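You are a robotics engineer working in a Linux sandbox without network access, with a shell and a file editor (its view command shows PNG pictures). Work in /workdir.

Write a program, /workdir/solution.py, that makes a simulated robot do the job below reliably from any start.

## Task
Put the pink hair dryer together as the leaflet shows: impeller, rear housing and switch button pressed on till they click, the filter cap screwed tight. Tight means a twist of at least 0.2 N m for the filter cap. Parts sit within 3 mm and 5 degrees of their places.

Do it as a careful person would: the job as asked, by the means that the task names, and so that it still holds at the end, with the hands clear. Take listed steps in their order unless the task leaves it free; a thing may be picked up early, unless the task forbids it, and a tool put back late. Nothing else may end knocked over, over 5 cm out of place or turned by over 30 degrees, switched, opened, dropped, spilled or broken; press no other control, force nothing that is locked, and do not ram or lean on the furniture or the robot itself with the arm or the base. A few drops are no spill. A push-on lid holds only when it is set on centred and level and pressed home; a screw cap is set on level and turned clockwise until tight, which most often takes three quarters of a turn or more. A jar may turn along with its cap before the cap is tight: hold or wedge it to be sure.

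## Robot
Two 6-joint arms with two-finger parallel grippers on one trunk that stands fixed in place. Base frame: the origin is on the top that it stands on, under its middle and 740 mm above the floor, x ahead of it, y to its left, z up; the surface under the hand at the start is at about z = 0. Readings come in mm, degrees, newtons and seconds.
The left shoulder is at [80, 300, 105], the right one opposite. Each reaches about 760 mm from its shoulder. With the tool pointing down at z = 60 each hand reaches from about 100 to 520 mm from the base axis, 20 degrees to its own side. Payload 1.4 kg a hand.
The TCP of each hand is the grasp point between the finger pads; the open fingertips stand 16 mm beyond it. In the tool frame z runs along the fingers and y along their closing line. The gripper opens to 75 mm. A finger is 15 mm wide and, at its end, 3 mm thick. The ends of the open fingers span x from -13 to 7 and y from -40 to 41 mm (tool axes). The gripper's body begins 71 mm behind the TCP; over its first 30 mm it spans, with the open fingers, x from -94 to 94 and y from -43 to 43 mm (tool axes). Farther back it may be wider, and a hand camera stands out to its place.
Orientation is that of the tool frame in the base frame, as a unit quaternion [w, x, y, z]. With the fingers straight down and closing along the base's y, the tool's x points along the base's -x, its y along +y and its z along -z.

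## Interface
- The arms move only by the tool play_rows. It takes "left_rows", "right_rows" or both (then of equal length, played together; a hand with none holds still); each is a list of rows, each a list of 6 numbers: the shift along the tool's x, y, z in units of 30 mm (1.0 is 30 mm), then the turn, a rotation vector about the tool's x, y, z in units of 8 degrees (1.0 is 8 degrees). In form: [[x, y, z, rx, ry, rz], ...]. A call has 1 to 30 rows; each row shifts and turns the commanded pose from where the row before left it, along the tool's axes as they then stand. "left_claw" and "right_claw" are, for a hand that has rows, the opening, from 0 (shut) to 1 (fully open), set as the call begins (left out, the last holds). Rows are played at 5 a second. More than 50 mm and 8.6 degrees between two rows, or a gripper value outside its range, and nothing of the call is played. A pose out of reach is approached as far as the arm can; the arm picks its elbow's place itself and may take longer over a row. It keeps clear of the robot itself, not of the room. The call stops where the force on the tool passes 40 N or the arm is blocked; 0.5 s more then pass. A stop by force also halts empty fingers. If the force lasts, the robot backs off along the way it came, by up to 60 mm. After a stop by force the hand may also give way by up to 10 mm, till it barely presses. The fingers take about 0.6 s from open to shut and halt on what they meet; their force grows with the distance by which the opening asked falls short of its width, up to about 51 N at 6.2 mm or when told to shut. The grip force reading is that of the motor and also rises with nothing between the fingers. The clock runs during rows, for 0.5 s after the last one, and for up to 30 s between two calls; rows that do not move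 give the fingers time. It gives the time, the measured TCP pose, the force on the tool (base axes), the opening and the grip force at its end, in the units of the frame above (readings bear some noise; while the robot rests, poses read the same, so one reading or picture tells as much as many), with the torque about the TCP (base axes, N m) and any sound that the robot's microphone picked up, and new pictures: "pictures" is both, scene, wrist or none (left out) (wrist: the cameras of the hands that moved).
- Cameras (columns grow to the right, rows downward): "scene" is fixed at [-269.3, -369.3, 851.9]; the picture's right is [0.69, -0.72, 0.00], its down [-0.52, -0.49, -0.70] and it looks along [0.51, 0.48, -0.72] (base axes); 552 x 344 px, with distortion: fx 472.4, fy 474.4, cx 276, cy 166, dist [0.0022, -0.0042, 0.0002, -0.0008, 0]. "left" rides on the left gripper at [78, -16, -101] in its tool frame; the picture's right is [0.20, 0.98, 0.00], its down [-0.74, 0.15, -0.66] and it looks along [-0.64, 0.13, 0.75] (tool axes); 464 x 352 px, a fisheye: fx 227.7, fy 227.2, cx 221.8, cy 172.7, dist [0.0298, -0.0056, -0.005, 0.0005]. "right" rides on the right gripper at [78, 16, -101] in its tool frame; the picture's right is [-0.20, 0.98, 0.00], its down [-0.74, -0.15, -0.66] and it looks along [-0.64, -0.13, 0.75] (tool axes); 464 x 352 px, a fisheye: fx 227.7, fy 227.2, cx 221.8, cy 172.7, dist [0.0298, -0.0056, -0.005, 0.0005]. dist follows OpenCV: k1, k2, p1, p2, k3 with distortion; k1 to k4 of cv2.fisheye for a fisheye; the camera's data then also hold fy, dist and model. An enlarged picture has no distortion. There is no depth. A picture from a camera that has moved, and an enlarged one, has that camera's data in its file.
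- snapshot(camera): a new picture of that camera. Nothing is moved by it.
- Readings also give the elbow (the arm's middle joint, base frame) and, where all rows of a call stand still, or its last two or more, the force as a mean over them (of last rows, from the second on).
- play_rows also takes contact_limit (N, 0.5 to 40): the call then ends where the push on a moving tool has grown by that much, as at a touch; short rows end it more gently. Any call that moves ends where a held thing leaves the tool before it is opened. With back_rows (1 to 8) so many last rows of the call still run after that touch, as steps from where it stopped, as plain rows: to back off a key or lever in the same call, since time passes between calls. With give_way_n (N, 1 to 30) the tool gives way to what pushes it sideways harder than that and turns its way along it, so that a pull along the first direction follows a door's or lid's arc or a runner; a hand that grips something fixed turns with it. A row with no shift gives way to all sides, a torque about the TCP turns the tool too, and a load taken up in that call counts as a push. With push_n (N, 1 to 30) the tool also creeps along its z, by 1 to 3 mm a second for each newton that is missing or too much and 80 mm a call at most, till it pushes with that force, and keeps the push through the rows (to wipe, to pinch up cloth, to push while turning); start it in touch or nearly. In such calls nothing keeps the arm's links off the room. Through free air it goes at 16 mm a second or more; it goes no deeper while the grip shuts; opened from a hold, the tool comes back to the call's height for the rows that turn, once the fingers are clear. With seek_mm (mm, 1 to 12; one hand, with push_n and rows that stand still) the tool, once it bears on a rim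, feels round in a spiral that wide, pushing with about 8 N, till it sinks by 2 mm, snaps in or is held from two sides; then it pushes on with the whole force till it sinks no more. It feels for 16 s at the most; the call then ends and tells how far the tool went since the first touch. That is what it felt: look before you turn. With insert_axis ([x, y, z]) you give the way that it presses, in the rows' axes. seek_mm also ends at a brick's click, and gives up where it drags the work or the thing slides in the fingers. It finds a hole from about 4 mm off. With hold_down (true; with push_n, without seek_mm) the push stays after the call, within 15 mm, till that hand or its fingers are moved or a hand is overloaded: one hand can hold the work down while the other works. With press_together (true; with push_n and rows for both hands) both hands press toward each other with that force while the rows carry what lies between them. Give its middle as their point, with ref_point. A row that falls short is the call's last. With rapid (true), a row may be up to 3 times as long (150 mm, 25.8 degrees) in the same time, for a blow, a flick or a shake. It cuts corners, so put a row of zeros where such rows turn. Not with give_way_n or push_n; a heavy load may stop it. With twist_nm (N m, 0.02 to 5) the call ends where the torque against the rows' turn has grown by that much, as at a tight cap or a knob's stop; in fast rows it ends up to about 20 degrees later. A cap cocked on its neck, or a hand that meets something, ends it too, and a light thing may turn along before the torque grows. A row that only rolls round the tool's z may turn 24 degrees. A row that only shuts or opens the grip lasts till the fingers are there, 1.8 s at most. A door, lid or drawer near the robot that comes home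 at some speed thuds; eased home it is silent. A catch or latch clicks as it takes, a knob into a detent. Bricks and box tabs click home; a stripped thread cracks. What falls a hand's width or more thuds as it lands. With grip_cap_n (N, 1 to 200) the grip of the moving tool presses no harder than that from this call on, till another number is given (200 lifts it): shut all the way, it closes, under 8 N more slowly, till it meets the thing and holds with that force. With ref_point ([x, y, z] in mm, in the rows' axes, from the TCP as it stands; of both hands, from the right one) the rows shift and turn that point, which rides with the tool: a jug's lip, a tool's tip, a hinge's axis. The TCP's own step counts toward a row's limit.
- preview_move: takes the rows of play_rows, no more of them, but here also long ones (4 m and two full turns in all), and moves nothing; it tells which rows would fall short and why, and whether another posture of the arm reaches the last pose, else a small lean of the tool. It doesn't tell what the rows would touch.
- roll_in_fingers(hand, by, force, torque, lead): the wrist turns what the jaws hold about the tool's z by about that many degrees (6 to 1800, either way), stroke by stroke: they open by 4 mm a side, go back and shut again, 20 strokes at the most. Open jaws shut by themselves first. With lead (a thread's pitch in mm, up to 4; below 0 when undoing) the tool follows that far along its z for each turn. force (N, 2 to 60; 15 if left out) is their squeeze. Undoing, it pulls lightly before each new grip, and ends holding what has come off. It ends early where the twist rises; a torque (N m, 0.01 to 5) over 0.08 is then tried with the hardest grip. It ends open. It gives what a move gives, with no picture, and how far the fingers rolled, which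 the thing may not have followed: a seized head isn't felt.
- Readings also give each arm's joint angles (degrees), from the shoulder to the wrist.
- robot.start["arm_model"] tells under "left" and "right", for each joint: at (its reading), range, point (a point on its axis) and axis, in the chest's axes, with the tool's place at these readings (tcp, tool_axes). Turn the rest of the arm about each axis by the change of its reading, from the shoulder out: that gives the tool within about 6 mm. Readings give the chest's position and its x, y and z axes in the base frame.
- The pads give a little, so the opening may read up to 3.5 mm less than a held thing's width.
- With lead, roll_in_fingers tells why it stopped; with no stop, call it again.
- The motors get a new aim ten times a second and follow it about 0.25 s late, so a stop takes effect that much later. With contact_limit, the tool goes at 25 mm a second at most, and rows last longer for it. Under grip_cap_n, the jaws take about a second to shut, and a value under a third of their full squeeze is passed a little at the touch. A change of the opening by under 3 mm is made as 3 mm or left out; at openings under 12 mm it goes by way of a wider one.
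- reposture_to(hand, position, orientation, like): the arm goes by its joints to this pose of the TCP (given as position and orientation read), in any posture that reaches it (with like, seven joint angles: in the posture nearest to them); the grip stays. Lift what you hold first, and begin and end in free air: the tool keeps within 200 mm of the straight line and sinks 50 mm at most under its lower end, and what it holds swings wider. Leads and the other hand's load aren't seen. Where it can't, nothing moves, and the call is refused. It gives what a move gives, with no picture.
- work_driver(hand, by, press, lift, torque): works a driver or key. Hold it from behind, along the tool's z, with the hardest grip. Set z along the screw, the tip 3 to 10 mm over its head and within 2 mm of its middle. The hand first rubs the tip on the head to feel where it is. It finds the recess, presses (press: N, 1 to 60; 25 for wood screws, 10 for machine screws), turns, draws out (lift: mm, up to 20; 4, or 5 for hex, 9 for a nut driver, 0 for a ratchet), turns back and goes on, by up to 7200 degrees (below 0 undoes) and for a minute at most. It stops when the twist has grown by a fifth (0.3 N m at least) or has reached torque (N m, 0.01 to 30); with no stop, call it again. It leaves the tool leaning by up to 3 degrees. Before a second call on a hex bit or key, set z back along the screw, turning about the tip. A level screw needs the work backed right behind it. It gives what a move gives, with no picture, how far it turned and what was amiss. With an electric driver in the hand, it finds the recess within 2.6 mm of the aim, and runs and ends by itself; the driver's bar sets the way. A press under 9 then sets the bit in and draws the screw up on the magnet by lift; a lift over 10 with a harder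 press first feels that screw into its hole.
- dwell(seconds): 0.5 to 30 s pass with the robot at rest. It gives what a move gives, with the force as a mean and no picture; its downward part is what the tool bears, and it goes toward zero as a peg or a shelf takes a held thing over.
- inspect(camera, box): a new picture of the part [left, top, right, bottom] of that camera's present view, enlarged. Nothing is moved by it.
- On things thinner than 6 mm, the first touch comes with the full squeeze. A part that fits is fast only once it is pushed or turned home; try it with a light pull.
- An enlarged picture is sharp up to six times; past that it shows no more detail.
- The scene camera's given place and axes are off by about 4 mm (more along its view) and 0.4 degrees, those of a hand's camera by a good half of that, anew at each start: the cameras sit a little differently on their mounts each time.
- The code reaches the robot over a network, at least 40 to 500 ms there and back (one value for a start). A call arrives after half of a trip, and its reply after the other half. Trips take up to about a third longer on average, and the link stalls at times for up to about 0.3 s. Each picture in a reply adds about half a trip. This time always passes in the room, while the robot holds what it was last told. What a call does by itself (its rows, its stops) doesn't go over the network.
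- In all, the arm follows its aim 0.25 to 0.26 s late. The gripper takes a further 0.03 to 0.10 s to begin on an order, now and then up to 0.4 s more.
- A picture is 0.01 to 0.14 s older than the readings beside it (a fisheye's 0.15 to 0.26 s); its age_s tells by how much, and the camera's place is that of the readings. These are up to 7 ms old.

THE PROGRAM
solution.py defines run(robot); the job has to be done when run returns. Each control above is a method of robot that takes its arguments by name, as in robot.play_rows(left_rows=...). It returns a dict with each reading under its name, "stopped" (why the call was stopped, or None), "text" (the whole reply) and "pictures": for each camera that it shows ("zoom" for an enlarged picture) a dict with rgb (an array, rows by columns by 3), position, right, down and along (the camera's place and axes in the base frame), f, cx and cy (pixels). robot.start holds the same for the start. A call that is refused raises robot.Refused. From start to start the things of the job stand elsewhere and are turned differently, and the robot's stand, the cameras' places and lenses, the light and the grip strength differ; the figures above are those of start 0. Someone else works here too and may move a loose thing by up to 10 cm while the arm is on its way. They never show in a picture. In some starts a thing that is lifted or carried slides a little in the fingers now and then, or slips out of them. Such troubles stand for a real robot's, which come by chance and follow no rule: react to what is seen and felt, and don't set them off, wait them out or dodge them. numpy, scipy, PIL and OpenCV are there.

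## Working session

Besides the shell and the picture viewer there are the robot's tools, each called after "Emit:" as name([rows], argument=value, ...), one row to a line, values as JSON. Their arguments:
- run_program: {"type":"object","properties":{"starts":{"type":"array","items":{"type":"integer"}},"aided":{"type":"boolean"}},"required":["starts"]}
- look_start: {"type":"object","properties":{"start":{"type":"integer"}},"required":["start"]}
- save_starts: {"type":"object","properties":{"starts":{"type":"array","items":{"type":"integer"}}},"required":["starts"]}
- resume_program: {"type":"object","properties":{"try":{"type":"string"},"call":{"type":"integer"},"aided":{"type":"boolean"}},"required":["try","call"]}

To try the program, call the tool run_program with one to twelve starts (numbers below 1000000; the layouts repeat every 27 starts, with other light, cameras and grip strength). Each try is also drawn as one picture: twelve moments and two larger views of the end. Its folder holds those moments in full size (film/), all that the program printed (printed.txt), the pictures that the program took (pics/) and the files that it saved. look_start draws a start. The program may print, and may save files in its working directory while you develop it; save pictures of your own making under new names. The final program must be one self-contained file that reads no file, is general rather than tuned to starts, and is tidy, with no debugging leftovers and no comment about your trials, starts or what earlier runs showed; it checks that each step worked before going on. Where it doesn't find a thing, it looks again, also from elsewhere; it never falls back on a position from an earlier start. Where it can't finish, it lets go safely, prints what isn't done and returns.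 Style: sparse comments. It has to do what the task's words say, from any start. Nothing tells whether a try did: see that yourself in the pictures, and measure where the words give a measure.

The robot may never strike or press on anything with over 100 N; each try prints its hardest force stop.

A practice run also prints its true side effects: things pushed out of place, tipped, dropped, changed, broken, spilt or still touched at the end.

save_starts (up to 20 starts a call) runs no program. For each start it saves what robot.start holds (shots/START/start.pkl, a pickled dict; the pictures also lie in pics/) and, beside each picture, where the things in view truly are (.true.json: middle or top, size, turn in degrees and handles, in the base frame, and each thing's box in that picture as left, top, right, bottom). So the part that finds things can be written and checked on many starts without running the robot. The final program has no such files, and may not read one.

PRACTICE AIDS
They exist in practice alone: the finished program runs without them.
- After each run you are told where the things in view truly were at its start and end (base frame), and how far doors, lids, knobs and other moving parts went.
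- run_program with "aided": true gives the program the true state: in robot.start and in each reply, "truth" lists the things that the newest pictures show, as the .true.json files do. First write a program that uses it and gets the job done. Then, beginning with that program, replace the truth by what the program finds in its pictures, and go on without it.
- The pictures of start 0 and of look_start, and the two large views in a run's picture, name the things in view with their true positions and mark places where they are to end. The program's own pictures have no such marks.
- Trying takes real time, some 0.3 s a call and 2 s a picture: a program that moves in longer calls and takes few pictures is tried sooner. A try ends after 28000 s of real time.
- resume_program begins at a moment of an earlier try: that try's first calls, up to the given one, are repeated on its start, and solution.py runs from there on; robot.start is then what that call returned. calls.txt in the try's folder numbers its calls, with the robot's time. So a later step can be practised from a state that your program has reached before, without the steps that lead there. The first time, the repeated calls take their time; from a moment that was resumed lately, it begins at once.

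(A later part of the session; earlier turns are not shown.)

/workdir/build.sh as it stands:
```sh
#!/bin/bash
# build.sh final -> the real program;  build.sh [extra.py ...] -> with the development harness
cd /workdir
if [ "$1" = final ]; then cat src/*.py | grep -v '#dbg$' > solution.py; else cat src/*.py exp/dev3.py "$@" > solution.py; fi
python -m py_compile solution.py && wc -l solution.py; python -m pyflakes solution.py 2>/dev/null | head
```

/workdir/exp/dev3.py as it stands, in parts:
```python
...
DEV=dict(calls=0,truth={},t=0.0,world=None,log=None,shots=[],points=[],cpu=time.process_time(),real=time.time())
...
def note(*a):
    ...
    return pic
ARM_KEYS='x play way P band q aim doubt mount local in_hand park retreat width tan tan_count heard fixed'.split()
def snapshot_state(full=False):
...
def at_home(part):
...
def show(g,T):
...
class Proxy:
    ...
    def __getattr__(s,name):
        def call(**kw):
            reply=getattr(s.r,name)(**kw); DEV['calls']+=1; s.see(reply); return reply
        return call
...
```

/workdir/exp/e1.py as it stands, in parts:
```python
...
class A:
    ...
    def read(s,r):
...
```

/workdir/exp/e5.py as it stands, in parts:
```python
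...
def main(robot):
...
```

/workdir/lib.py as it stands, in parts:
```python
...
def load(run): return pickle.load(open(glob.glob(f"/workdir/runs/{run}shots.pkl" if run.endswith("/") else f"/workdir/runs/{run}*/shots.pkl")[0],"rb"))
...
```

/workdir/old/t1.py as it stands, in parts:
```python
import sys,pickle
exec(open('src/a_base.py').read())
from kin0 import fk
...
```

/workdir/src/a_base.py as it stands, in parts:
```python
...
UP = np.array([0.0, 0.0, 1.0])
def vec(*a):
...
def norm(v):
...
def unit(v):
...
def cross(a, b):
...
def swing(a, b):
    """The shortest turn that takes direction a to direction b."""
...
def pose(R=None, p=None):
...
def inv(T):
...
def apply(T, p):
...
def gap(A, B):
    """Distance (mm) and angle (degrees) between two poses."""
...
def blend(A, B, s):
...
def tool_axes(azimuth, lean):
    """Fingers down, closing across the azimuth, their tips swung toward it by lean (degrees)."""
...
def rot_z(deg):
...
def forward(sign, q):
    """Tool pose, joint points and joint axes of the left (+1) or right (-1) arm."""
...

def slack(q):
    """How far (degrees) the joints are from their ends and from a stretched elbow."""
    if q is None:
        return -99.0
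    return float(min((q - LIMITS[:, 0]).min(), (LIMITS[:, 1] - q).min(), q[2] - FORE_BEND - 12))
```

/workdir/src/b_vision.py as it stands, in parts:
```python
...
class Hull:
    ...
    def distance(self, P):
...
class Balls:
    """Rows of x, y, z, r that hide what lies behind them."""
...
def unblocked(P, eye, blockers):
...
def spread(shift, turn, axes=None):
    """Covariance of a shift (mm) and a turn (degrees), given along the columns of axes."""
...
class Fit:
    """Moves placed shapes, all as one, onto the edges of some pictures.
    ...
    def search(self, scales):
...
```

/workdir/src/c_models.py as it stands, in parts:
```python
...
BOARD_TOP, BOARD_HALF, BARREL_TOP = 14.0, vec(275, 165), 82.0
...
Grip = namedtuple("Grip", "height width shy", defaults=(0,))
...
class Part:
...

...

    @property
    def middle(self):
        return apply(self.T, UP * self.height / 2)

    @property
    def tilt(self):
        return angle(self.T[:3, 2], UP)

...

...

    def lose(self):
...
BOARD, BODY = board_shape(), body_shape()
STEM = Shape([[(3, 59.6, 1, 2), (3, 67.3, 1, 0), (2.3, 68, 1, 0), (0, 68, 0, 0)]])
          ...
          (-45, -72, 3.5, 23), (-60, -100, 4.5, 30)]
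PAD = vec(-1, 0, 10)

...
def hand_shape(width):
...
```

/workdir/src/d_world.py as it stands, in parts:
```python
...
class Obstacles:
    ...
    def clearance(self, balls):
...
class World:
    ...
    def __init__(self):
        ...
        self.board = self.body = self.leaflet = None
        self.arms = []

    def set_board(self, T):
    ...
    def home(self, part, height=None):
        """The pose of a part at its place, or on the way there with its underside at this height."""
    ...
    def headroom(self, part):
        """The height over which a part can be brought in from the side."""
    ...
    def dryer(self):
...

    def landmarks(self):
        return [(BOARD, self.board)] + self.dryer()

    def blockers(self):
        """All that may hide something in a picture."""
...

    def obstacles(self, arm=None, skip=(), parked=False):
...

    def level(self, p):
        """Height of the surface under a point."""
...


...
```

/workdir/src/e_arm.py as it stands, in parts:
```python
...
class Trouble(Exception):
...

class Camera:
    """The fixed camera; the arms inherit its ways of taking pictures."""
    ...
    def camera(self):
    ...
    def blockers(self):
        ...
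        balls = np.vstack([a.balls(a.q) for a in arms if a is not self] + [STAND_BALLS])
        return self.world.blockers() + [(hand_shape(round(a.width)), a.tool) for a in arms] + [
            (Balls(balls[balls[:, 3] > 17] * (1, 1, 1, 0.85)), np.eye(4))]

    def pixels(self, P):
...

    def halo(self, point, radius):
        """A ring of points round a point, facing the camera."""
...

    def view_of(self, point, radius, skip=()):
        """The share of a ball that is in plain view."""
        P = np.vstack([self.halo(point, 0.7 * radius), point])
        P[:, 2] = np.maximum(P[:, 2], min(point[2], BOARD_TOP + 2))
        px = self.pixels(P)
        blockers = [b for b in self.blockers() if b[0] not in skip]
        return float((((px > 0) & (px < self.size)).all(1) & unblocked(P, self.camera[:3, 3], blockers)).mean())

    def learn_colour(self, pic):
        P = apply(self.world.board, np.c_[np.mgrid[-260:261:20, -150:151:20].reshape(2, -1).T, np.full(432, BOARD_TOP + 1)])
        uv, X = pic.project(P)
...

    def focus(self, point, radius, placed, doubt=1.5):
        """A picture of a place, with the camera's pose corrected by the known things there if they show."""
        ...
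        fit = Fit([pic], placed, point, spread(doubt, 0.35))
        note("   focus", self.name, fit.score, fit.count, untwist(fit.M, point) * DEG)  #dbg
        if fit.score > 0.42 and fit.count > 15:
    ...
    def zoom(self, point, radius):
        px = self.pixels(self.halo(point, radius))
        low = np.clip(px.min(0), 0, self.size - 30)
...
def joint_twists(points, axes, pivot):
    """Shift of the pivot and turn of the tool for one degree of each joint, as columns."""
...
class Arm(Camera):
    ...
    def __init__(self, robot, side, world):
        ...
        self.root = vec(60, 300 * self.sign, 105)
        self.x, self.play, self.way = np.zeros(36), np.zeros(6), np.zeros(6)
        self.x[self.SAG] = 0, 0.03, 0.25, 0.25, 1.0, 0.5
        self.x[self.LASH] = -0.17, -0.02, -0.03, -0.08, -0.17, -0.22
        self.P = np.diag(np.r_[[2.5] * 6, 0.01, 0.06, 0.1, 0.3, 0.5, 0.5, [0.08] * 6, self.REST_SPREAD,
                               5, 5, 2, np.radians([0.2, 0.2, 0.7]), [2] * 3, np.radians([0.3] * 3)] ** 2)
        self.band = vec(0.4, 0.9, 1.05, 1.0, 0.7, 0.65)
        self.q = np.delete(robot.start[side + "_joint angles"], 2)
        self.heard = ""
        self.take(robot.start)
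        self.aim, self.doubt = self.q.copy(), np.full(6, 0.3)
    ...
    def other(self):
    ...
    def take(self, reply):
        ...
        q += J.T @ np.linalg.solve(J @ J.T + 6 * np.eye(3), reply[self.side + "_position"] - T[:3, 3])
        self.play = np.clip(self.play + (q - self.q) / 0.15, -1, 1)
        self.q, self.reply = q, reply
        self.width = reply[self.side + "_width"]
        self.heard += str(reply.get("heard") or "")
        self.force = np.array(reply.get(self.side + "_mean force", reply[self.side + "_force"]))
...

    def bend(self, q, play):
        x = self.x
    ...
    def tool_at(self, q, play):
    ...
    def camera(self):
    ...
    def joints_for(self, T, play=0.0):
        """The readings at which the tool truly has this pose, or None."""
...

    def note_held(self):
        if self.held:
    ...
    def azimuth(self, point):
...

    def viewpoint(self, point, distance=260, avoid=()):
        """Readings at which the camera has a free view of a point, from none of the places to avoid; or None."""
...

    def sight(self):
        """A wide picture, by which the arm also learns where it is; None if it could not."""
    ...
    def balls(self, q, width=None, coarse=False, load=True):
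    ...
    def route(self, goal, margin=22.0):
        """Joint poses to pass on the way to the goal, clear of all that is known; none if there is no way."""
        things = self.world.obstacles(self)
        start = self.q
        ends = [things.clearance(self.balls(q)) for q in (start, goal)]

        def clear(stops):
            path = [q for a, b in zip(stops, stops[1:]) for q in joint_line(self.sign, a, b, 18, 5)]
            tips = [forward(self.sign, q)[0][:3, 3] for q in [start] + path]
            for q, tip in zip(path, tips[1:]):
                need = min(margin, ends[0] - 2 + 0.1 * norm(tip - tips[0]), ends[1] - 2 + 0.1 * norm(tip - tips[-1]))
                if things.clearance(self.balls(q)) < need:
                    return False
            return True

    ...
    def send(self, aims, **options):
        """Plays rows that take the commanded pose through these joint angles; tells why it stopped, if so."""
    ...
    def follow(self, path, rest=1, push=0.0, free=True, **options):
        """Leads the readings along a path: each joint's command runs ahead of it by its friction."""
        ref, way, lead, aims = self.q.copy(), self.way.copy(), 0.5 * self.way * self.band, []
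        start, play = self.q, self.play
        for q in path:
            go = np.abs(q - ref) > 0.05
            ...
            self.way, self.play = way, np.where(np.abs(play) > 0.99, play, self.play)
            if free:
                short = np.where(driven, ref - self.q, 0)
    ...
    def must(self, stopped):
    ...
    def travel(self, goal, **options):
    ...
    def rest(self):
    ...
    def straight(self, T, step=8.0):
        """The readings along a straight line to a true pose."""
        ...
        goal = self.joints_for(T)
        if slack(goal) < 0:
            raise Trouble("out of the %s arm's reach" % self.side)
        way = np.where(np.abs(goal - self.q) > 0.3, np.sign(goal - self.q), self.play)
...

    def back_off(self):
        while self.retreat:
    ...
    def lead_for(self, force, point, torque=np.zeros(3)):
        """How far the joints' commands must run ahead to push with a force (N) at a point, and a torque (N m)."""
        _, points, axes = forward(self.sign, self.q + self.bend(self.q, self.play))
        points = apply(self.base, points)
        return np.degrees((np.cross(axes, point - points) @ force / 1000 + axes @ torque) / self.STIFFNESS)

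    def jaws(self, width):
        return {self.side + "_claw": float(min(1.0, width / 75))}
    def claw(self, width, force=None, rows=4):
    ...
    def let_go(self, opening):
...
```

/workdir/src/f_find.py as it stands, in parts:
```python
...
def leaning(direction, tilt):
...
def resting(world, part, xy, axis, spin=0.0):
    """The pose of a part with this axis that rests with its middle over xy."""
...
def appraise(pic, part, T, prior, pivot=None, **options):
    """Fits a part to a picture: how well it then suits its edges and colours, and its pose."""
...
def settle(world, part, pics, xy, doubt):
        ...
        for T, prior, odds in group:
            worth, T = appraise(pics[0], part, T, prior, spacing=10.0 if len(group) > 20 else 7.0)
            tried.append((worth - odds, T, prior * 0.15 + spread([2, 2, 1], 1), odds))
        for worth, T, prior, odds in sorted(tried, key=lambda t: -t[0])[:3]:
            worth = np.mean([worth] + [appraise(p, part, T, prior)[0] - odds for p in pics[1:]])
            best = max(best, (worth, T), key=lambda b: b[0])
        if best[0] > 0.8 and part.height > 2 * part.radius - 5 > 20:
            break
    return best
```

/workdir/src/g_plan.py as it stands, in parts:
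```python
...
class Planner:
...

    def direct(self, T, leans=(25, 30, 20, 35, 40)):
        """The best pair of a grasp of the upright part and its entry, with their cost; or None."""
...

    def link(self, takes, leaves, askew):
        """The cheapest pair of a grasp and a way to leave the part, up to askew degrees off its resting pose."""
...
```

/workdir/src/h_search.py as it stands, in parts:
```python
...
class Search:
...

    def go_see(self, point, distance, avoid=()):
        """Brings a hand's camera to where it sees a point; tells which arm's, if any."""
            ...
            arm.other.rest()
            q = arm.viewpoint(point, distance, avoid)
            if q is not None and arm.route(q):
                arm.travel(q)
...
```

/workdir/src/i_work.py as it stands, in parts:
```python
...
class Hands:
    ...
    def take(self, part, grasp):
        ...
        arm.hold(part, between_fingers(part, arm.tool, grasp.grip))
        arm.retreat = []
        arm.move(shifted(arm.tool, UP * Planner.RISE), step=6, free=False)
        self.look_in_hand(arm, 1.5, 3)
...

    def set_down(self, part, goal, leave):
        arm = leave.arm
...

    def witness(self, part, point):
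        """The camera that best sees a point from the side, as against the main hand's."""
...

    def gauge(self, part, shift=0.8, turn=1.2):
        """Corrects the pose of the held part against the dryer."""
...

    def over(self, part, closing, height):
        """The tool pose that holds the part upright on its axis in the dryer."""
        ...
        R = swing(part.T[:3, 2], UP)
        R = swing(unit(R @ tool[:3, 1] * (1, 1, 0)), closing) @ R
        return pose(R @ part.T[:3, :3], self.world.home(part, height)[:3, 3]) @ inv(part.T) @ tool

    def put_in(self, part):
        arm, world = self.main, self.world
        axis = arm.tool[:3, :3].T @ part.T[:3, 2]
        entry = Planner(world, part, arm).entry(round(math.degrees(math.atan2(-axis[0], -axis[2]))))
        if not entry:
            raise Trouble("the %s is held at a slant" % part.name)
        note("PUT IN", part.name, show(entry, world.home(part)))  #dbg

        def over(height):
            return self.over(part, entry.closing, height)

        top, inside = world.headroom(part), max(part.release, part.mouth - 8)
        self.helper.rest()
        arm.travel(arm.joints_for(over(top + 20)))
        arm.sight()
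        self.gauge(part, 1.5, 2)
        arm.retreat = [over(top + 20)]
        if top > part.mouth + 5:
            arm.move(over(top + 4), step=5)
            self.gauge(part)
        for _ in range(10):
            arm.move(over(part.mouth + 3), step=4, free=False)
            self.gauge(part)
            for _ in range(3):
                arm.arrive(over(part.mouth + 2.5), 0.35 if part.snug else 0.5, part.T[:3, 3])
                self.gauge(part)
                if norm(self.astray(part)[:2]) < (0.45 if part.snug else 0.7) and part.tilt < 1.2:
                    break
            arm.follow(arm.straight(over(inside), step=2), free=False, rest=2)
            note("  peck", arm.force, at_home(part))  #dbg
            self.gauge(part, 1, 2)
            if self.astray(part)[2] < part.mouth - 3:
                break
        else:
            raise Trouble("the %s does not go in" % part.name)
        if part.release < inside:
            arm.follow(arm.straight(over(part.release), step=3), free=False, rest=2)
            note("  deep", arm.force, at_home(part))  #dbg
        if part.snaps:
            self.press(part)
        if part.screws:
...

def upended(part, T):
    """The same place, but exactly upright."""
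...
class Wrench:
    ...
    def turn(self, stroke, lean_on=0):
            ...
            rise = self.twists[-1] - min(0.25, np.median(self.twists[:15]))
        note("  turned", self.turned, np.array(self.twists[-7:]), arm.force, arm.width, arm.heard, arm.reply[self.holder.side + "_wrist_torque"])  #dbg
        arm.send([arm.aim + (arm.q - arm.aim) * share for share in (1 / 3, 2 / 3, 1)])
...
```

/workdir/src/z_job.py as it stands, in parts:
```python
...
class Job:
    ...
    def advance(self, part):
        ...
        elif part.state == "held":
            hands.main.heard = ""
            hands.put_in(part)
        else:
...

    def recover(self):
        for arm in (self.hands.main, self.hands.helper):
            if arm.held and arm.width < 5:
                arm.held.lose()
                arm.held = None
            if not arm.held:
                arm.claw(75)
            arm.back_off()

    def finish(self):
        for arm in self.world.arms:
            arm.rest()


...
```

```bash
cd /workdir
cat > ed.py <<'E'
def sub(f,old,new,n=1):
    f='/workdir/src/'+f if '/' not in f else f
    s=open(f).read(); assert s.count(old)>=1,(f,old); assert n==0 or s.count(old)==1,('many',old); open(f,'w').write(s.replace(old,new))
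def between(f,a,b,new):
    f='/workdir/src/'+f if '/' not in f else f
    s=open(f).read(); i=s.index(a); j=s.index(b,i+1) if b else len(s); open(f,'w').write(s[:i]+new+s[j:])
E
python - <<'E'
from ed import *
f='e_arm.py'
sub(f,'''        self.x, self.play, self.way = np.zeros(36), np.zeros(6), np.zeros(6)
''','''        self.x, self.way = np.zeros(36), np.zeros(6)
''')
sub(f,'-0.17, -0.02, -0.03, -0.08, -0.17, -0.22','-0.17, -0.04, -0.03, -0.02, -0.11, -0.08')
sub(f,'[0.08] * 6, self.REST_SPREAD','[0.02] * 6, self.REST_SPREAD')
sub(f,'''        self.q = np.delete(robot.start[side + "_joint angles"], 2)
        self.heard = ""
''','')
sub(f,'''        self.play = np.clip(self.play + (q - self.q) / 0.15, -1, 1)
''','')
sub(f,'self.heard += str','self.world.heard += str')
sub(f,'''    def bend(self, q, play):''','''    @property
    def play(self):
        """The side of its backlash that each joint is on."""
        return np.clip((self.aim - self.q) / (0.5 * self.band), -1, 1)

    def bend(self, q, play):''')
between(f,'''        start, play = self.q, self.play
''','''            if free:''','''        start = self.q
        for q in path:
            go = np.abs(q - ref) > 0.05
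            way, ref = np.where(go, np.sign(q - ref), way), np.where(go, q, ref)
            lead = np.where(go, way * self.band, lead)
            aims.append(ref + lead + push)
        stopped = self.send(aims + aims[-1:] * rest, **options)
        driven = np.abs(lead) > 0.9 * self.band
        if not stopped:
            self.way = way
''')
between(f,'''        if slack(goal) < 0:
            raise''','''    def back_off''','''        way = 0.0 if goal is None else np.where(np.abs(goal - self.q) > 0.3, np.sign(goal - self.q), self.play)
        path = [self.joints_for(blend(A, T, (i + 1) / n), way) for i in range(n)]
        if min(slack(q, elbow=4) for q in path) < -2:
            raise Trouble("out of the %s arm's reach" % self.side)
        return path

    def move(self, T, step=8.0, **options):
        self.must(self.follow(self.straight(T, step), **options))

    def levers(self, point):
        """How a point that rides with the tool shifts with one degree of each joint, as columns."""
        _, points, axes = forward(self.sign, self.q + self.bend(self.q, self.play))
        return joint_twists(apply(self.base, points), axes, point)

    def arrive(self, T, tolerance, point=None):
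        """Nudges the tool till it, or a point that rides with it, is within a tolerance of where it should be.
        Shoulder and elbow stick and jump, so the last millimetres are left to the base and the wrist."""
        ride = PAD if point is None else apply(inv(self.tool), point)
        urge, weights = np.zeros(6), vec(1, 1, 0.4)
        for _ in range(6):
            here, before = apply(self.tool, ride), self.q
            miss = apply(T, ride) - here
            note("    miss", miss, gap(self.tool, T)[1], urge[[0, 3]])  #dbg
            if abs(miss[2]) > 1.8 or norm(miss) > 4 or gap(self.tool, T)[1] > 1.3:
                self.move(T)
                continue
            J = self.levers(here)[:3] * weights[:, None] * (1, 0, 0, 1, 0, 0)
            step = np.linalg.solve(J.T @ J + 0.5 * np.eye(6), J.T @ (weights * miss))
            way = np.sign(step) * (np.abs(step) * np.linalg.norm(J, axis=0) > 0.7 * tolerance)
            if not way.any():
                break
            step = np.abs(step + self.x[self.LASH] * (self.play - way))
            urge *= way == self.way
            self.must(self.follow([before + way * np.maximum(step, 0.06)], push=way * urge, free=False))
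            urge = np.where(np.abs(self.q - before) < 0.5 * step, urge + 0.2 * self.band, 0)

''')
between(f,'''        _, points, axes = forward(self.sign, self.q + self.bend(self.q, self.play))
        points = apply(self.base, points)
        return np.degrees((np.cross''','''    def jaws''','''        torques = np.degrees(np.r_[force / 1000, torque] @ self.levers(point))
        return np.degrees(torques / self.STIFFNESS)

''')
sub('a_base.py','def slack(q):','def slack(q, elbow=12):')
sub('a_base.py','FORE_BEND - 12','FORE_BEND - elbow')
# views
between(f,'''    def halo(self''','''    def learn_colour''','''    def view_of(self, point, radius, skip=()):
        """The share of a ball that is in plain view."""
        eye = self.camera[:3, 3]
        P = np.vstack([halo(point, 0.7 * radius, eye), point])
        P[:, 2] = np.maximum(P[:, 2], min(point[2], BOARD_TOP + 2))
        px = self.pixels(P)
        blockers = [b for b in self.blockers() if b[0] not in skip]
        return float((((px > 0) & (px < self.size)).all(1) & unblocked(P, eye, blockers)).mean())

''')
sub(f,'self.halo(point, radius))','halo(point, radius, self.camera[:3, 3]))')
sub(f,'''class Camera:''','''def halo(point, radius, eye):
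    """A ring of points round a point, facing the eye."""
    d = unit(point - eye)
    u = unit(cross(d, UP))
    a = np.arange(12)[:, None] * math.pi / 6
    return point + radius * (np.cos(a) * u + np.sin(a) * cross(d, u))


class Camera:''')
between(f,'''    def focus(self''','''        note("   focus"''','''    def focus(self, point, radius, placed, depth_doubt=1.5):
        """A picture of a place, with the camera's pose corrected by the known things there if they show."""
        pic = self.zoom(point, radius)
        fit = Fit([pic], placed, point, spread([1.5, 1.5, depth_doubt], 0.35, swing(UP, point - pic.eye)))
''')
between(f,'''    def viewpoint(self''','''    def sight(self''','''    def viewpoint(self, point, distance, skip=(), across=None):
        """Readings at which the camera has a free view of a point, if asked from across some line of sight; or None."""
        things, mount, found = self.world.obstacles(self), self.eye_in_hand, []
        blockers = [b for b in self.blockers(own_hand=False) if b[0] not in skip]
        for lean, turn, far in itertools.product((-20, -5, 10, 25, 40, 55), range(-60, 61, 15), (0.6, 0.8, 1, 1.3, 1.7)):
            R = tool_axes(self.azimuth(point) + turn, lean)
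            ray = R @ mount[:3, :3] @ unit(vec(0, -0.4, 1))
            eye = point - far * distance * ray
            q = self.joints_for(pose(R, eye - R @ mount[:3, 3]))
            along = 0 if across is None else abs(ray @ across)
            if slack(q) > 4 and along < 0.8:
                found.append((abs(lean - 25) / 30 + abs(turn) / 60 + 2 * abs(math.log(far)) + 2 * along ** 2, q, eye))
        for _, q, eye in sorted(found, key=lambda f: f[0]):
            ahead = halo(point + 25 * unit(eye - point), 12, eye)
            if unblocked(ahead, eye, blockers).all() and things.clearance(self.balls(q)) > 30 and self.route(q):
                return q
        return None

''')
sub(f,'def blockers(self):','def blockers(self, own_hand=True):')
sub(f,'''        return self.world.blockers() + [(hand_shape(round(a.width)), a.tool) for a in arms] + [
            (Balls(balls[balls[:, 3] > 17] * (1, 1, 1, 0.85)), np.eye(4))]
''','''        hands = [(hand_shape(round(a.width)), a.tool) for a in arms if own_hand or a is not self]
        return self.world.blockers() + hands + [(Balls(balls[balls[:, 3] > 17] * (1, 1, 1, 0.85)), np.eye(4))]
''')
sub('d_world.py','''        self.arms = []
''','''        self.arms, self.heard = [], ""
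''')
sub('d_world.py','''    def level(self, p):''','''    def hover(self, part, T):
        """How far a part in some pose floats over the board and the table, or is sunk in them."""
        P = apply(T, part.corners)
        return abs(min(P[:, 2].min(), BOARD.blocks[0].distance(apply(inv(self.board), P)).min()))

    def level(self, p):''')
f='f_find.py'
between(f,'''            worth, T = appraise(pics[0]''','''        if best[0] > 0.8 and''','''            worth, T = appraise(pics[0], part, T, prior, spacing=10.0 if len(group) > 20 else 7.0)
            odds += 0.04 * max(0.0, world.hover(part, T) - 2)
            tried.append((worth - odds, T, prior * 0.15 + spread([2, 2, 1], 1), odds))
        for worth, T, prior, odds in sorted(tried, key=lambda t: -t[0])[:3]:
            others = [appraise(p, part, T, prior) for p in pics[1:]]
            worth = np.mean([worth] + [w - odds - 0.015 * min(10.0, max(0.0, gap(T, U)[0] - 4)) for w, U in others])
            best = max(best, (worth, T), key=lambda b: b[0])
''')
f='h_search.py'
sub(f,'def go_see(self, point, distance, avoid=()):','def go_see(self, point, distance):')
sub(f,'''arm.viewpoint(point, distance, avoid)
            if q is not None and arm.route(q):''','''arm.viewpoint(point, distance)
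            if q is not None:''')
f='g_plan.py'
sub(f,'leans=(25, 30, 20, 35, 40)','leans=(25, 30, 20, 35, 40, 45)')
sub(f,'''    def link(self, takes''','''    def aside(self, arm, grip, lean):
        """A pose to leave the held part in and the way to do so, or None."""
        world, part = self.world, self.part
        spots = self.spots(12)
        axes = [UP] + [leaning(rot_z(a)[:, 0], part.lying) for a in range(0, 360, 45)] + [-UP]
        for off, axis, spot in itertools.product((0, -10, 10, -25, 25), axes, spots):
            goal = resting(world, part, spot, axis)
            leave = self.grasp(arm, goal, grip, lean + off) or self.grasp(arm, goal, grip._replace(shy=5), lean + off)
            if leave:
                return goal, leave
        return None

    def link(self, takes''')
f='i_work.py'
between(f,'''    def witness(self''','''    def gauge(self''','''    def witness(self, part):
        """The camera that best sees the part's place from across the main hand's line of sight, and how well."""
        point = self.world.home(part, part.mouth)[:3, 3]
        ray = unit(point - self.main.camera[:3, 3])
        merits = [(c.view_of(point, part.radius, self.world.mates(part)) ** 2 * norm(cross(ray, unit(point - c.camera[:3, 3]))), c)
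                  for c in (self.helper, self.search.scene)]
        return max(merits, key=lambda m: m[0])

    def post_witness(self, part):
        point = self.world.home(part, part.mouth)[:3, 3]
        if self.witness(part)[0] < 0.6:
            q = self.helper.viewpoint(point, 330, self.world.mates(part), unit(point - self.main.camera[:3, 3]))
            if q is not None:
                self.helper.travel(q)
                self.helper.sight()
        note("  witness", self.witness(part)[0], self.witness(part)[1].name, self.helper.q)  #dbg

    def views(self, part):
        """Two pictures of a part at the dryer, each placed by the dryer itself."""
        mouth = self.world.home(part, part.mouth)[:3, 3]
        point = (mouth + part.middle) / 2 - UP * 4
        radius = max(part.radius + 22, norm(mouth - part.middle) / 2 + part.height / 2 + 14)
        marks = [m for m in self.world.dryer() if m[0] is STEM or not part.on_stem]
        return [c.focus(point, radius, marks, 0.1 if part.on_stem else 1.5) for c in (self.main, self.witness(part)[1])]

''')
between(f,'''    def put_in(self''','''def upended''','''    def put_in(self, part):
        arm, world = self.main, self.world
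        entry = Planner(world, part, arm).entry(arm.grip()[1])
        if not entry:
            raise Trouble("the %s is held at a slant" % part.name)
        note("PUT IN", part.name, show(entry, world.home(part)))  #dbg
        top = world.headroom(part)
        self.helper.rest()
        arm.travel(arm.joints_for(self.over(part, entry, top + 20)))
        arm.sight()
        self.post_witness(part)
        self.gauge(part, 1.5, 2)
        arm.retreat = [self.over(part, entry, top + 20)]
        if top > part.mouth + 5:
            arm.move(self.over(part, entry, top + 5), step=5)
            self.gauge(part)
        if not any(self.enter(part, entry) for _ in range(8)):
            raise Trouble("the %s does not go in" % part.name)
        arm.move(self.over(part, entry, part.release), step=3, free=False, rest=2)
        note("  deep", arm.force, at_home(part))  #dbg
        if part.snaps:
            self.press(part)
        if part.screws:
            Wrench(self, part).turn(30, lean_on=3)
        arm.let_go(entry.opening)
        part.state = "set"
        arm.back_off()

    def enter(self, part, entry):
        """Lines the part up just over its place and dips it by the shoulder alone; tells whether it went in."""
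        arm, tolerance = self.main, 0.5 if part.snug else 0.75
        dip = np.eye(6)[1] / -arm.levers(part.T[:3, 3])[2, 1]

        def ready():
            return arm.tool_at(arm.straight(self.over(part, entry, part.mouth - 1), 99)[-1] - 4 * dip, arm.play)

        arm.move(ready(), step=4, free=False)
        for _ in range(3):
            arm.arrive(ready(), tolerance, part.T[:3, 3])
            self.gauge(part)
            if norm((ready() @ inv(arm.tool) @ part.T - part.T)[:2, 3]) < tolerance and part.tilt < 1.8:
                break
        depth = self.astray(part)[2] - part.mouth + 5
        arm.must(arm.follow([arm.q + dip * depth * share for share in (0.25, 0.5, 0.75, 1)], rest=2, free=False))
        note("  peck", arm.force, at_home(part))  #dbg
        self.gauge(part, 1, 2)
        x, y, z = self.astray(part)
        return math.hypot(x, y) < 2.2 and z + part.radius * math.sin(math.radians(part.tilt)) < part.mouth - 0.8

    def press(self, part):
        arm, world = self.main, self.world
        aim, lead = arm.aim.copy(), arm.lead_for(-UP, part.T[:3, 3])
        force, stopped = 0, None
        while force < 30 and "snap" not in world.heard and not stopped:
            stopped = arm.send([aim + lead * (force + more) for more in (2, 4, 5, 5)])
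            force += 5
            note("  press", force, arm.force, world.heard, stopped)  #dbg
        if not stopped:
            arm.send([aim + lead * force * share for share in (0.8, 0.6, 0.4, 0.2, 0, 0)])
        if "snap" not in world.heard:
            self.gauge(part, 1.5, 3)
            if norm(self.astray(part) - UP * part.seat) > 1.8:
                raise Trouble("the %s did not click" % part.name)

    def tamp(self, part, force):
        """Pushes a part that stands proud of its seat down with the shut fingertips."""
        arm = self.main
        axes = arm.tool[:3, :3]
        top = apply(part.T, UP * part.height) + part.tubes[-1][1] * unit(axes[:, 2] * (1, 1, 0))
        proud = self.astray(part)[2] - part.seat

        def tips(height):
            return pose(axes, top + UP * height - axes @ TIP)

        arm.retreat = [arm.tool]
        arm.claw(0, 10, rows=7)
        arm.move(tips(6), step=6)
        arm.move(tips(-1), step=2, free=False)
        arm.move(tips(-1 - proud), step=1.5, free=False, rest=3, push=arm.lead_for(-force * UP, top))
        note("  tamped", force, arm.force, apply(arm.tool, TIP) - top)  #dbg
        arm.back_off()
        arm.claw(60)

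    def on_dryer(self, part, heights, shift, turn):
        """Fits a part that is not held to where it is on the dryer; tells whether it is there."""
        R = swing(part.T[:3, 2], UP) @ part.T[:3, :3]
        part.T = pose(R, self.world.home(part, max(part.seat, part.mouth - 10))[:3, 3])
        pics, found = self.views(part), []
        for height in heights:
            T = pose(R, self.world.home(part, height)[:3, 3])
            fit = Fit(pics, [(part.shape, T)], apply(T, UP * part.height), spread([shift, shift, 2.5], [turn, turn, 8]))
            found.append((fit.score, fit.M @ T))
        score, part.T = max(found, key=lambda f: f[0])
        note("  on dryer", score / part.clarity, at_home(part))  #dbg
        return score > 0.5 * part.clarity

    def check(self, part):
        """Sees that a part that was let go on the dryer sits in its place, and helps it there."""
        for force in (8, 16, 24, None):
            if not self.on_dryer(part, np.arange(part.seat, part.release + 8, 6), 0.8, 1.5):
                part.lose()
                raise Trouble("the %s is not on the dryer" % part.name)
            if part.snaps or part.screws or self.astray(part)[2] < part.seat + 2.4 and part.tilt < 4:
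                part.state, part.T = "home", pose(upended(part, part.T)[:3, :3], self.world.home(part)[:3, 3])
                return
            if not force or part.tilt > 6:
                break
            self.tamp(part, force)
        part.state = "loose"


''')
sub(f,'def over(self, part, closing, height):','def over(self, part, entry, height):')
sub(f,'(1, 1, 0)), closing) @ R','(1, 1, 0)), entry.closing) @ R')
sub(f,'arm.width, arm.heard, arm.reply','arm.width, self.world.heard, arm.reply')
sub(f,'''        arm.retreat = []
        arm.move(shifted''','''        arm.retreat, self.world.heard = [], ""
        arm.move(shifted''')
sub(f,'''    def set_down(self''','''    def put_aside(self, arm):
        part = arm.held
        self.look_in_hand(arm, 1.5, 3)
        arm.other.rest()
        way = Planner(self.world, part, arm).aside(arm, *arm.grip())
        if not way:
            raise Trouble("there is no place to set the %s down" % part.name)
        self.set_down(part, *way)

    def set_down(self''')
sub('e_arm.py','''    def note_held(self):''','''    def grip(self):
        """Where along its axis the held part is gripped, and how the fingers lean against that axis."""
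        part, tool = self.held, self.tool
        axis = tool[:3, :3].T @ part.T[:3, 2]
        return Grip(apply(inv(part.T) @ tool, PAD)[2], self.width + 1), round(math.degrees(math.atan2(-axis[0], -axis[2])))

    def note_held(self):''')
sub('d_world.py','''    def landmarks(self):''','''    def mates(self, part):
        """The shapes of a part and of what it goes on or into."""
        return [part.shape] + ([STEM] if part.on_stem else [shape for shape, _ in self.dryer()])

    def landmarks(self):''')
sub('c_models.py','PAD = vec(-1, 0, 10)','PAD, TIP = vec(-1, 0, 10), vec(7, 0, 16)')
f='z_job.py'
sub(f,'''            hands.main.heard = ""
''','')
between(f,'''    def recover(self):''','''    def finish''','''    def recover(self):
        for arm in (self.hands.main, self.hands.helper):
            if arm.held and arm.width < 5:
                arm.held.lose()
                arm.held = None
            if not arm.held and arm.retreat:
                arm.send([arm.q] * 2)
                arm.claw(min(75, arm.width + 20))
            arm.back_off()
            if arm.held:
                self.hands.put_aside(arm)

''')
sub('exp/dev3.py',"'x play way P band q aim doubt mount local in_hand park retreat width tan tan_count heard fixed'","'x way P band q aim doubt mount local in_hand park retreat width tan tan_count fixed'")
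sub('exp/dev3.py',"""            reply=getattr(s.r,name)(**kw);""","""            if DEV['t']>DEV.get('limit',1700): raise RuntimeError('dev time limit')
            reply=getattr(s.r,name)(**kw);""")
E
cat > mkresume.py <<'E'
# mkresume.py RUN START CALL -> /tmp/resume.py (state at the checkpoint at that call)
import sys,pickle,base64,zlib
run,st,call=map(int,sys.argv[1:4]); d=pickle.load(open(f'/workdir/runs/{run:03d}_start{st}/shots.pkl','rb'))
p=[p for p in d['points'] if p[0]==call][-1]
open('/tmp/resume.py','w').write('import base64,zlib\nRESUME=pickle.loads(zlib.decompress(base64.b64decode(%r)))\n'%base64.b64encode(zlib.compress(pickle.dumps(p))))
E
cat > exp/lint.py <<'E'
def assemble(self):
    part=self.world.part('lint filter')
    for k in range(3):
        if part.state!='home': self.advance(part)
Job.assemble=assemble
E
python mkresume.py 16 12 298; ./build.sh /tmp/resume.py exp/lint.py; sed -n 297,300p runs/016_start12/calls.txt
```

```text
2290 solution.py
297 446.0 s play_rows
298 446.4 s inspect
299 451.0 s play_rows
300 451.4 s inspect
```

Emit:
resume_program(try="016_start12", call=298, aided=true)

```text
start 12: the program ran to its end; ended at 512 s after 43 calls; force stops 0; side effects: none; picture: runs/018_start12/film.png
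truly, at the start (base frame, mm): mica liner middle [356.0, 66.0, 44.0], turned -142.0 degrees; heater core middle [147.0, -27.0, 43.0], turned 57.0 degrees; dryer motor middle [170.0, 40.0, 37.0], turned 142.0 degrees; lint filter middle [590.0, -173.0, 22.0], turned -29.0 degrees; dryer impeller middle [259.0, 11.0, 25.0], turned -165.0 degrees; rear housing middle [501.0, -84.0, 52.0], turned -39.0 degrees; filter cap middle [494.0, -233.0, 24.0], turned 63.0 degrees; switch button middle [236.0, -61.0, 22.0], turned -71.0 degrees; dryer body middle [388.0, -140.0, 55.0], turned -39.0 degrees; dryer board middle [384.0, -118.0, 30.0], turned -39.0 degrees; dryer leaflet middle [551.0, 88.0, 133.0], turned -39.0 degrees
truly, at the end (base frame, mm): lint filter middle [344.0, -104.0, 159.0], turned 21.0 degrees; rear housing middle [343.0, -104.0, 124.0], turned -34.0 degrees; filter cap middle [494.0, -233.0, 24.0], turned 63.0 degrees; switch button middle [236.0, -61.0, 22.0], turned -71.0 degrees; dryer body middle [388.0, -140.0, 55.0], turned -39.0 degrees; dryer board middle [384.0, -118.0, 30.0], turned -39.0 degrees
Not done: filter cap, switch button.
```

```bash
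cd /workdir && wc -l src/*.py && ls runs | tail -20 && cat runs/018_start12/log.txt | cut -c1-220
```

```text
   155 src/a_base.py
   312 src/b_vision.py
   176 src/c_models.py
   160 src/d_world.py
   460 src/e_arm.py
   186 src/f_find.py
   198 src/g_plan.py
   120 src/h_search.py
   359 src/i_work.py
    69 src/z_job.py
  2195 total
014_start0
014_start11
014_start3
015_start0
015_start1
015_start10
015_start11
015_start2
015_start3
015_start4
015_start5
015_start6
015_start7
015_start8
015_start9
016_start12
016_start9
017_start2
017_start9
018_start12
c301 p-1 PUT IN lint filter right h17 lean27 world27 az0 open62 cost0.0
c303 p0    sight right 0.70 208.24 0.15 [-0.36 -0.13 -0.21 -0.03 -0.02 0.07]
c303 p0   witness 0.95 left [54.4 -40.1 87.7 84.5 89.3 -0.51]
c304 p1    focus right 0.65 248.89 [0.87 0.39 -0.62 -0.04 -0.05 -0.17]
c305 p2    focus left 0.50 255.48 [0.64 -1.30 -0.01 -0.20 -0.33 0.00]
c305 p2   gauge 0.56 194.20 [0.12 0.22 -0.31 -0.22 -0.60 -0.03] [3.40 1.20 3.00] AT [0.21 -1.57 164.8] [-0.53 0.58] TRUE [-0 -1 164.0] t1 body t0
c306 p2     miss [-2.07 2.51 1.70] 0.51 [0.00 0.00]
c307 p2     miss [0.38 -1.70 1.52] 0.30 [0.00 0.00]
c308 p2     miss [0.01 -0.66 1.75] 0.21 [0.00 0.22]
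c309 p2     miss [-0.08 -0.66 1.84] 0.21 [0.10 0.22]
c310 p2     miss [0.68 0.14 1.03] 0.32 [0.10 0.22]
c311 p2     miss [-0.12 -0.57 1.08] 0.11 [0.11 0.00]
c312 p3    focus right 0.62 244.09 [0.22 0.02 0.12 0.15 0.09 -0.21]
c313 p4    focus left 0.51 216.60 [0.45 -0.68 -0.51 0.29 0.13 0.06]
c313 p4   gauge 0.57 199.73 [-0.15 -0.48 -0.51 2.39 -1.12 -0.01] [-0.10 0.50 -0.40] AT [-1.54 1.80 148.7] [-1.72 -2.49] TRUE [-2 2 148.0] t2 body t0
c313 p4     miss [0.42 -1.32 1.68] 2.58 [0.00 0.00]
c314 p4     miss [-1.08 -0.40 1.12] 0.16 [0.00 0.00]
c315 p4     miss [-0.51 0.31 1.20] 0.21 [0.11 0.00]
c316 p4     miss [-0.51 0.22 1.30] 0.22 [0.21 0.23]
c317 p5    focus right 0.62 248.86 [-0.59 0.51 0.20 0.06 -0.15 0.03]
c318 p6    focus left 0.54 216.24 [0.09 -0.14 -0.08 0.20 0.14 0.03]
c318 p6   gauge 0.56 193.21 [-0.18 -0.03 -0.00 -0.20 -0.10 -0.02] [-0.50 -1.30 -1.40] AT [-0.17 -0.35 148.9] [-0.39 0.16] TRUE [-0 0 148.0] t1 body t0
c318 p6     miss [-0.06 -0.79 2.06] 0.78 [0.00 0.00]
c319 p6     miss [-1.68 0.42 0.92] 0.53 [0.00 0.00]
c320 p6     miss [0.92 1.02 1.72] 0.71 [0.00 0.00]
c321 p6     miss [-0.40 0.26 1.42] 0.49 [0.10 0.00]
c322 p7    focus right 0.62 245.56 [0.52 -0.25 -0.15 -0.06 -0.02 -0.15]
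c323 p8    focus left 0.54 216.42 [0.08 -0.12 -0.08 0.11 0.08 -0.05]
c323 p8   gauge 0.58 194.30 [-0.00 0.01 0.03 -0.06 0.01 -0.02] [1.10 -0.70 0.30] AT [-0.36 -1.16 149.7] [-0.05 -0.63] TRUE [-0 -1 149.0] t1 body t0
c324 p8   peck [-0.83 -0.58 2.48] AT [0.01 -0.50 144.8] [0.60 -0.13] TRUE [-0 -1 149.0] t1 body t0
c325 p9    focus right 0.63 247.15 [-0.35 0.21 -0.26 -0.03 -0.01 -0.03]
c326 p10    focus left 0.53 220.81 [-0.07 0.17 0.03 0.08 0.09 -0.07]
c326 p10   gauge 0.63 137.24 [-0.29 -0.02 0.18 -0.25 -0.15 0.00] [-0.83 -0.58 2.48] AT [0.13 -0.81 145.3] [0.46 0.09] TRUE [-0 0 145.0] t1 body t0
c327 p10   deep [1.68 1.02 3.75] AT [0.26 -0.51 145.5] [-0.26 -0.51] TRUE [-0 0 145.0] t1 body t0
c330 p11    focus right 0.61 282.17 [0.40 -0.26 0.51 0.05 -0.01 0.06]
c331 p12    focus left 0.53 226.46 [-0.03 0.00 -0.02 0.04 0.03 -0.01]
c331 p12   on dryer 0.81 AT [0.09 -0.78 145.2] [0.10 0.22] TRUE [-0 0 145.0] t1 body t0
c335 p12   tamped 8 [-1.38 -0.31 16.0] [-2.19 -0.03 -8.87]
c338 p13    focus right 0.63 280.96 [-0.23 0.56 -0.01 0.03 0.05 0.18]
c339 p14    focus left 0.53 226.43 [0.04 0.02 0.03 -0.00 0.01 -0.00]
c339 p14   on dryer 0.78 AT [0.28 -0.40 137.8] [-0.72 -0.39] TRUE [1 0 137.0] t0 body t0
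c341 p15    sight right 0.66 207.48 1.07 [-1.37 -0.15 -0.01 0.04 -0.15 0.21]
c341 p15 END t=511 cpu=3 real=816
```

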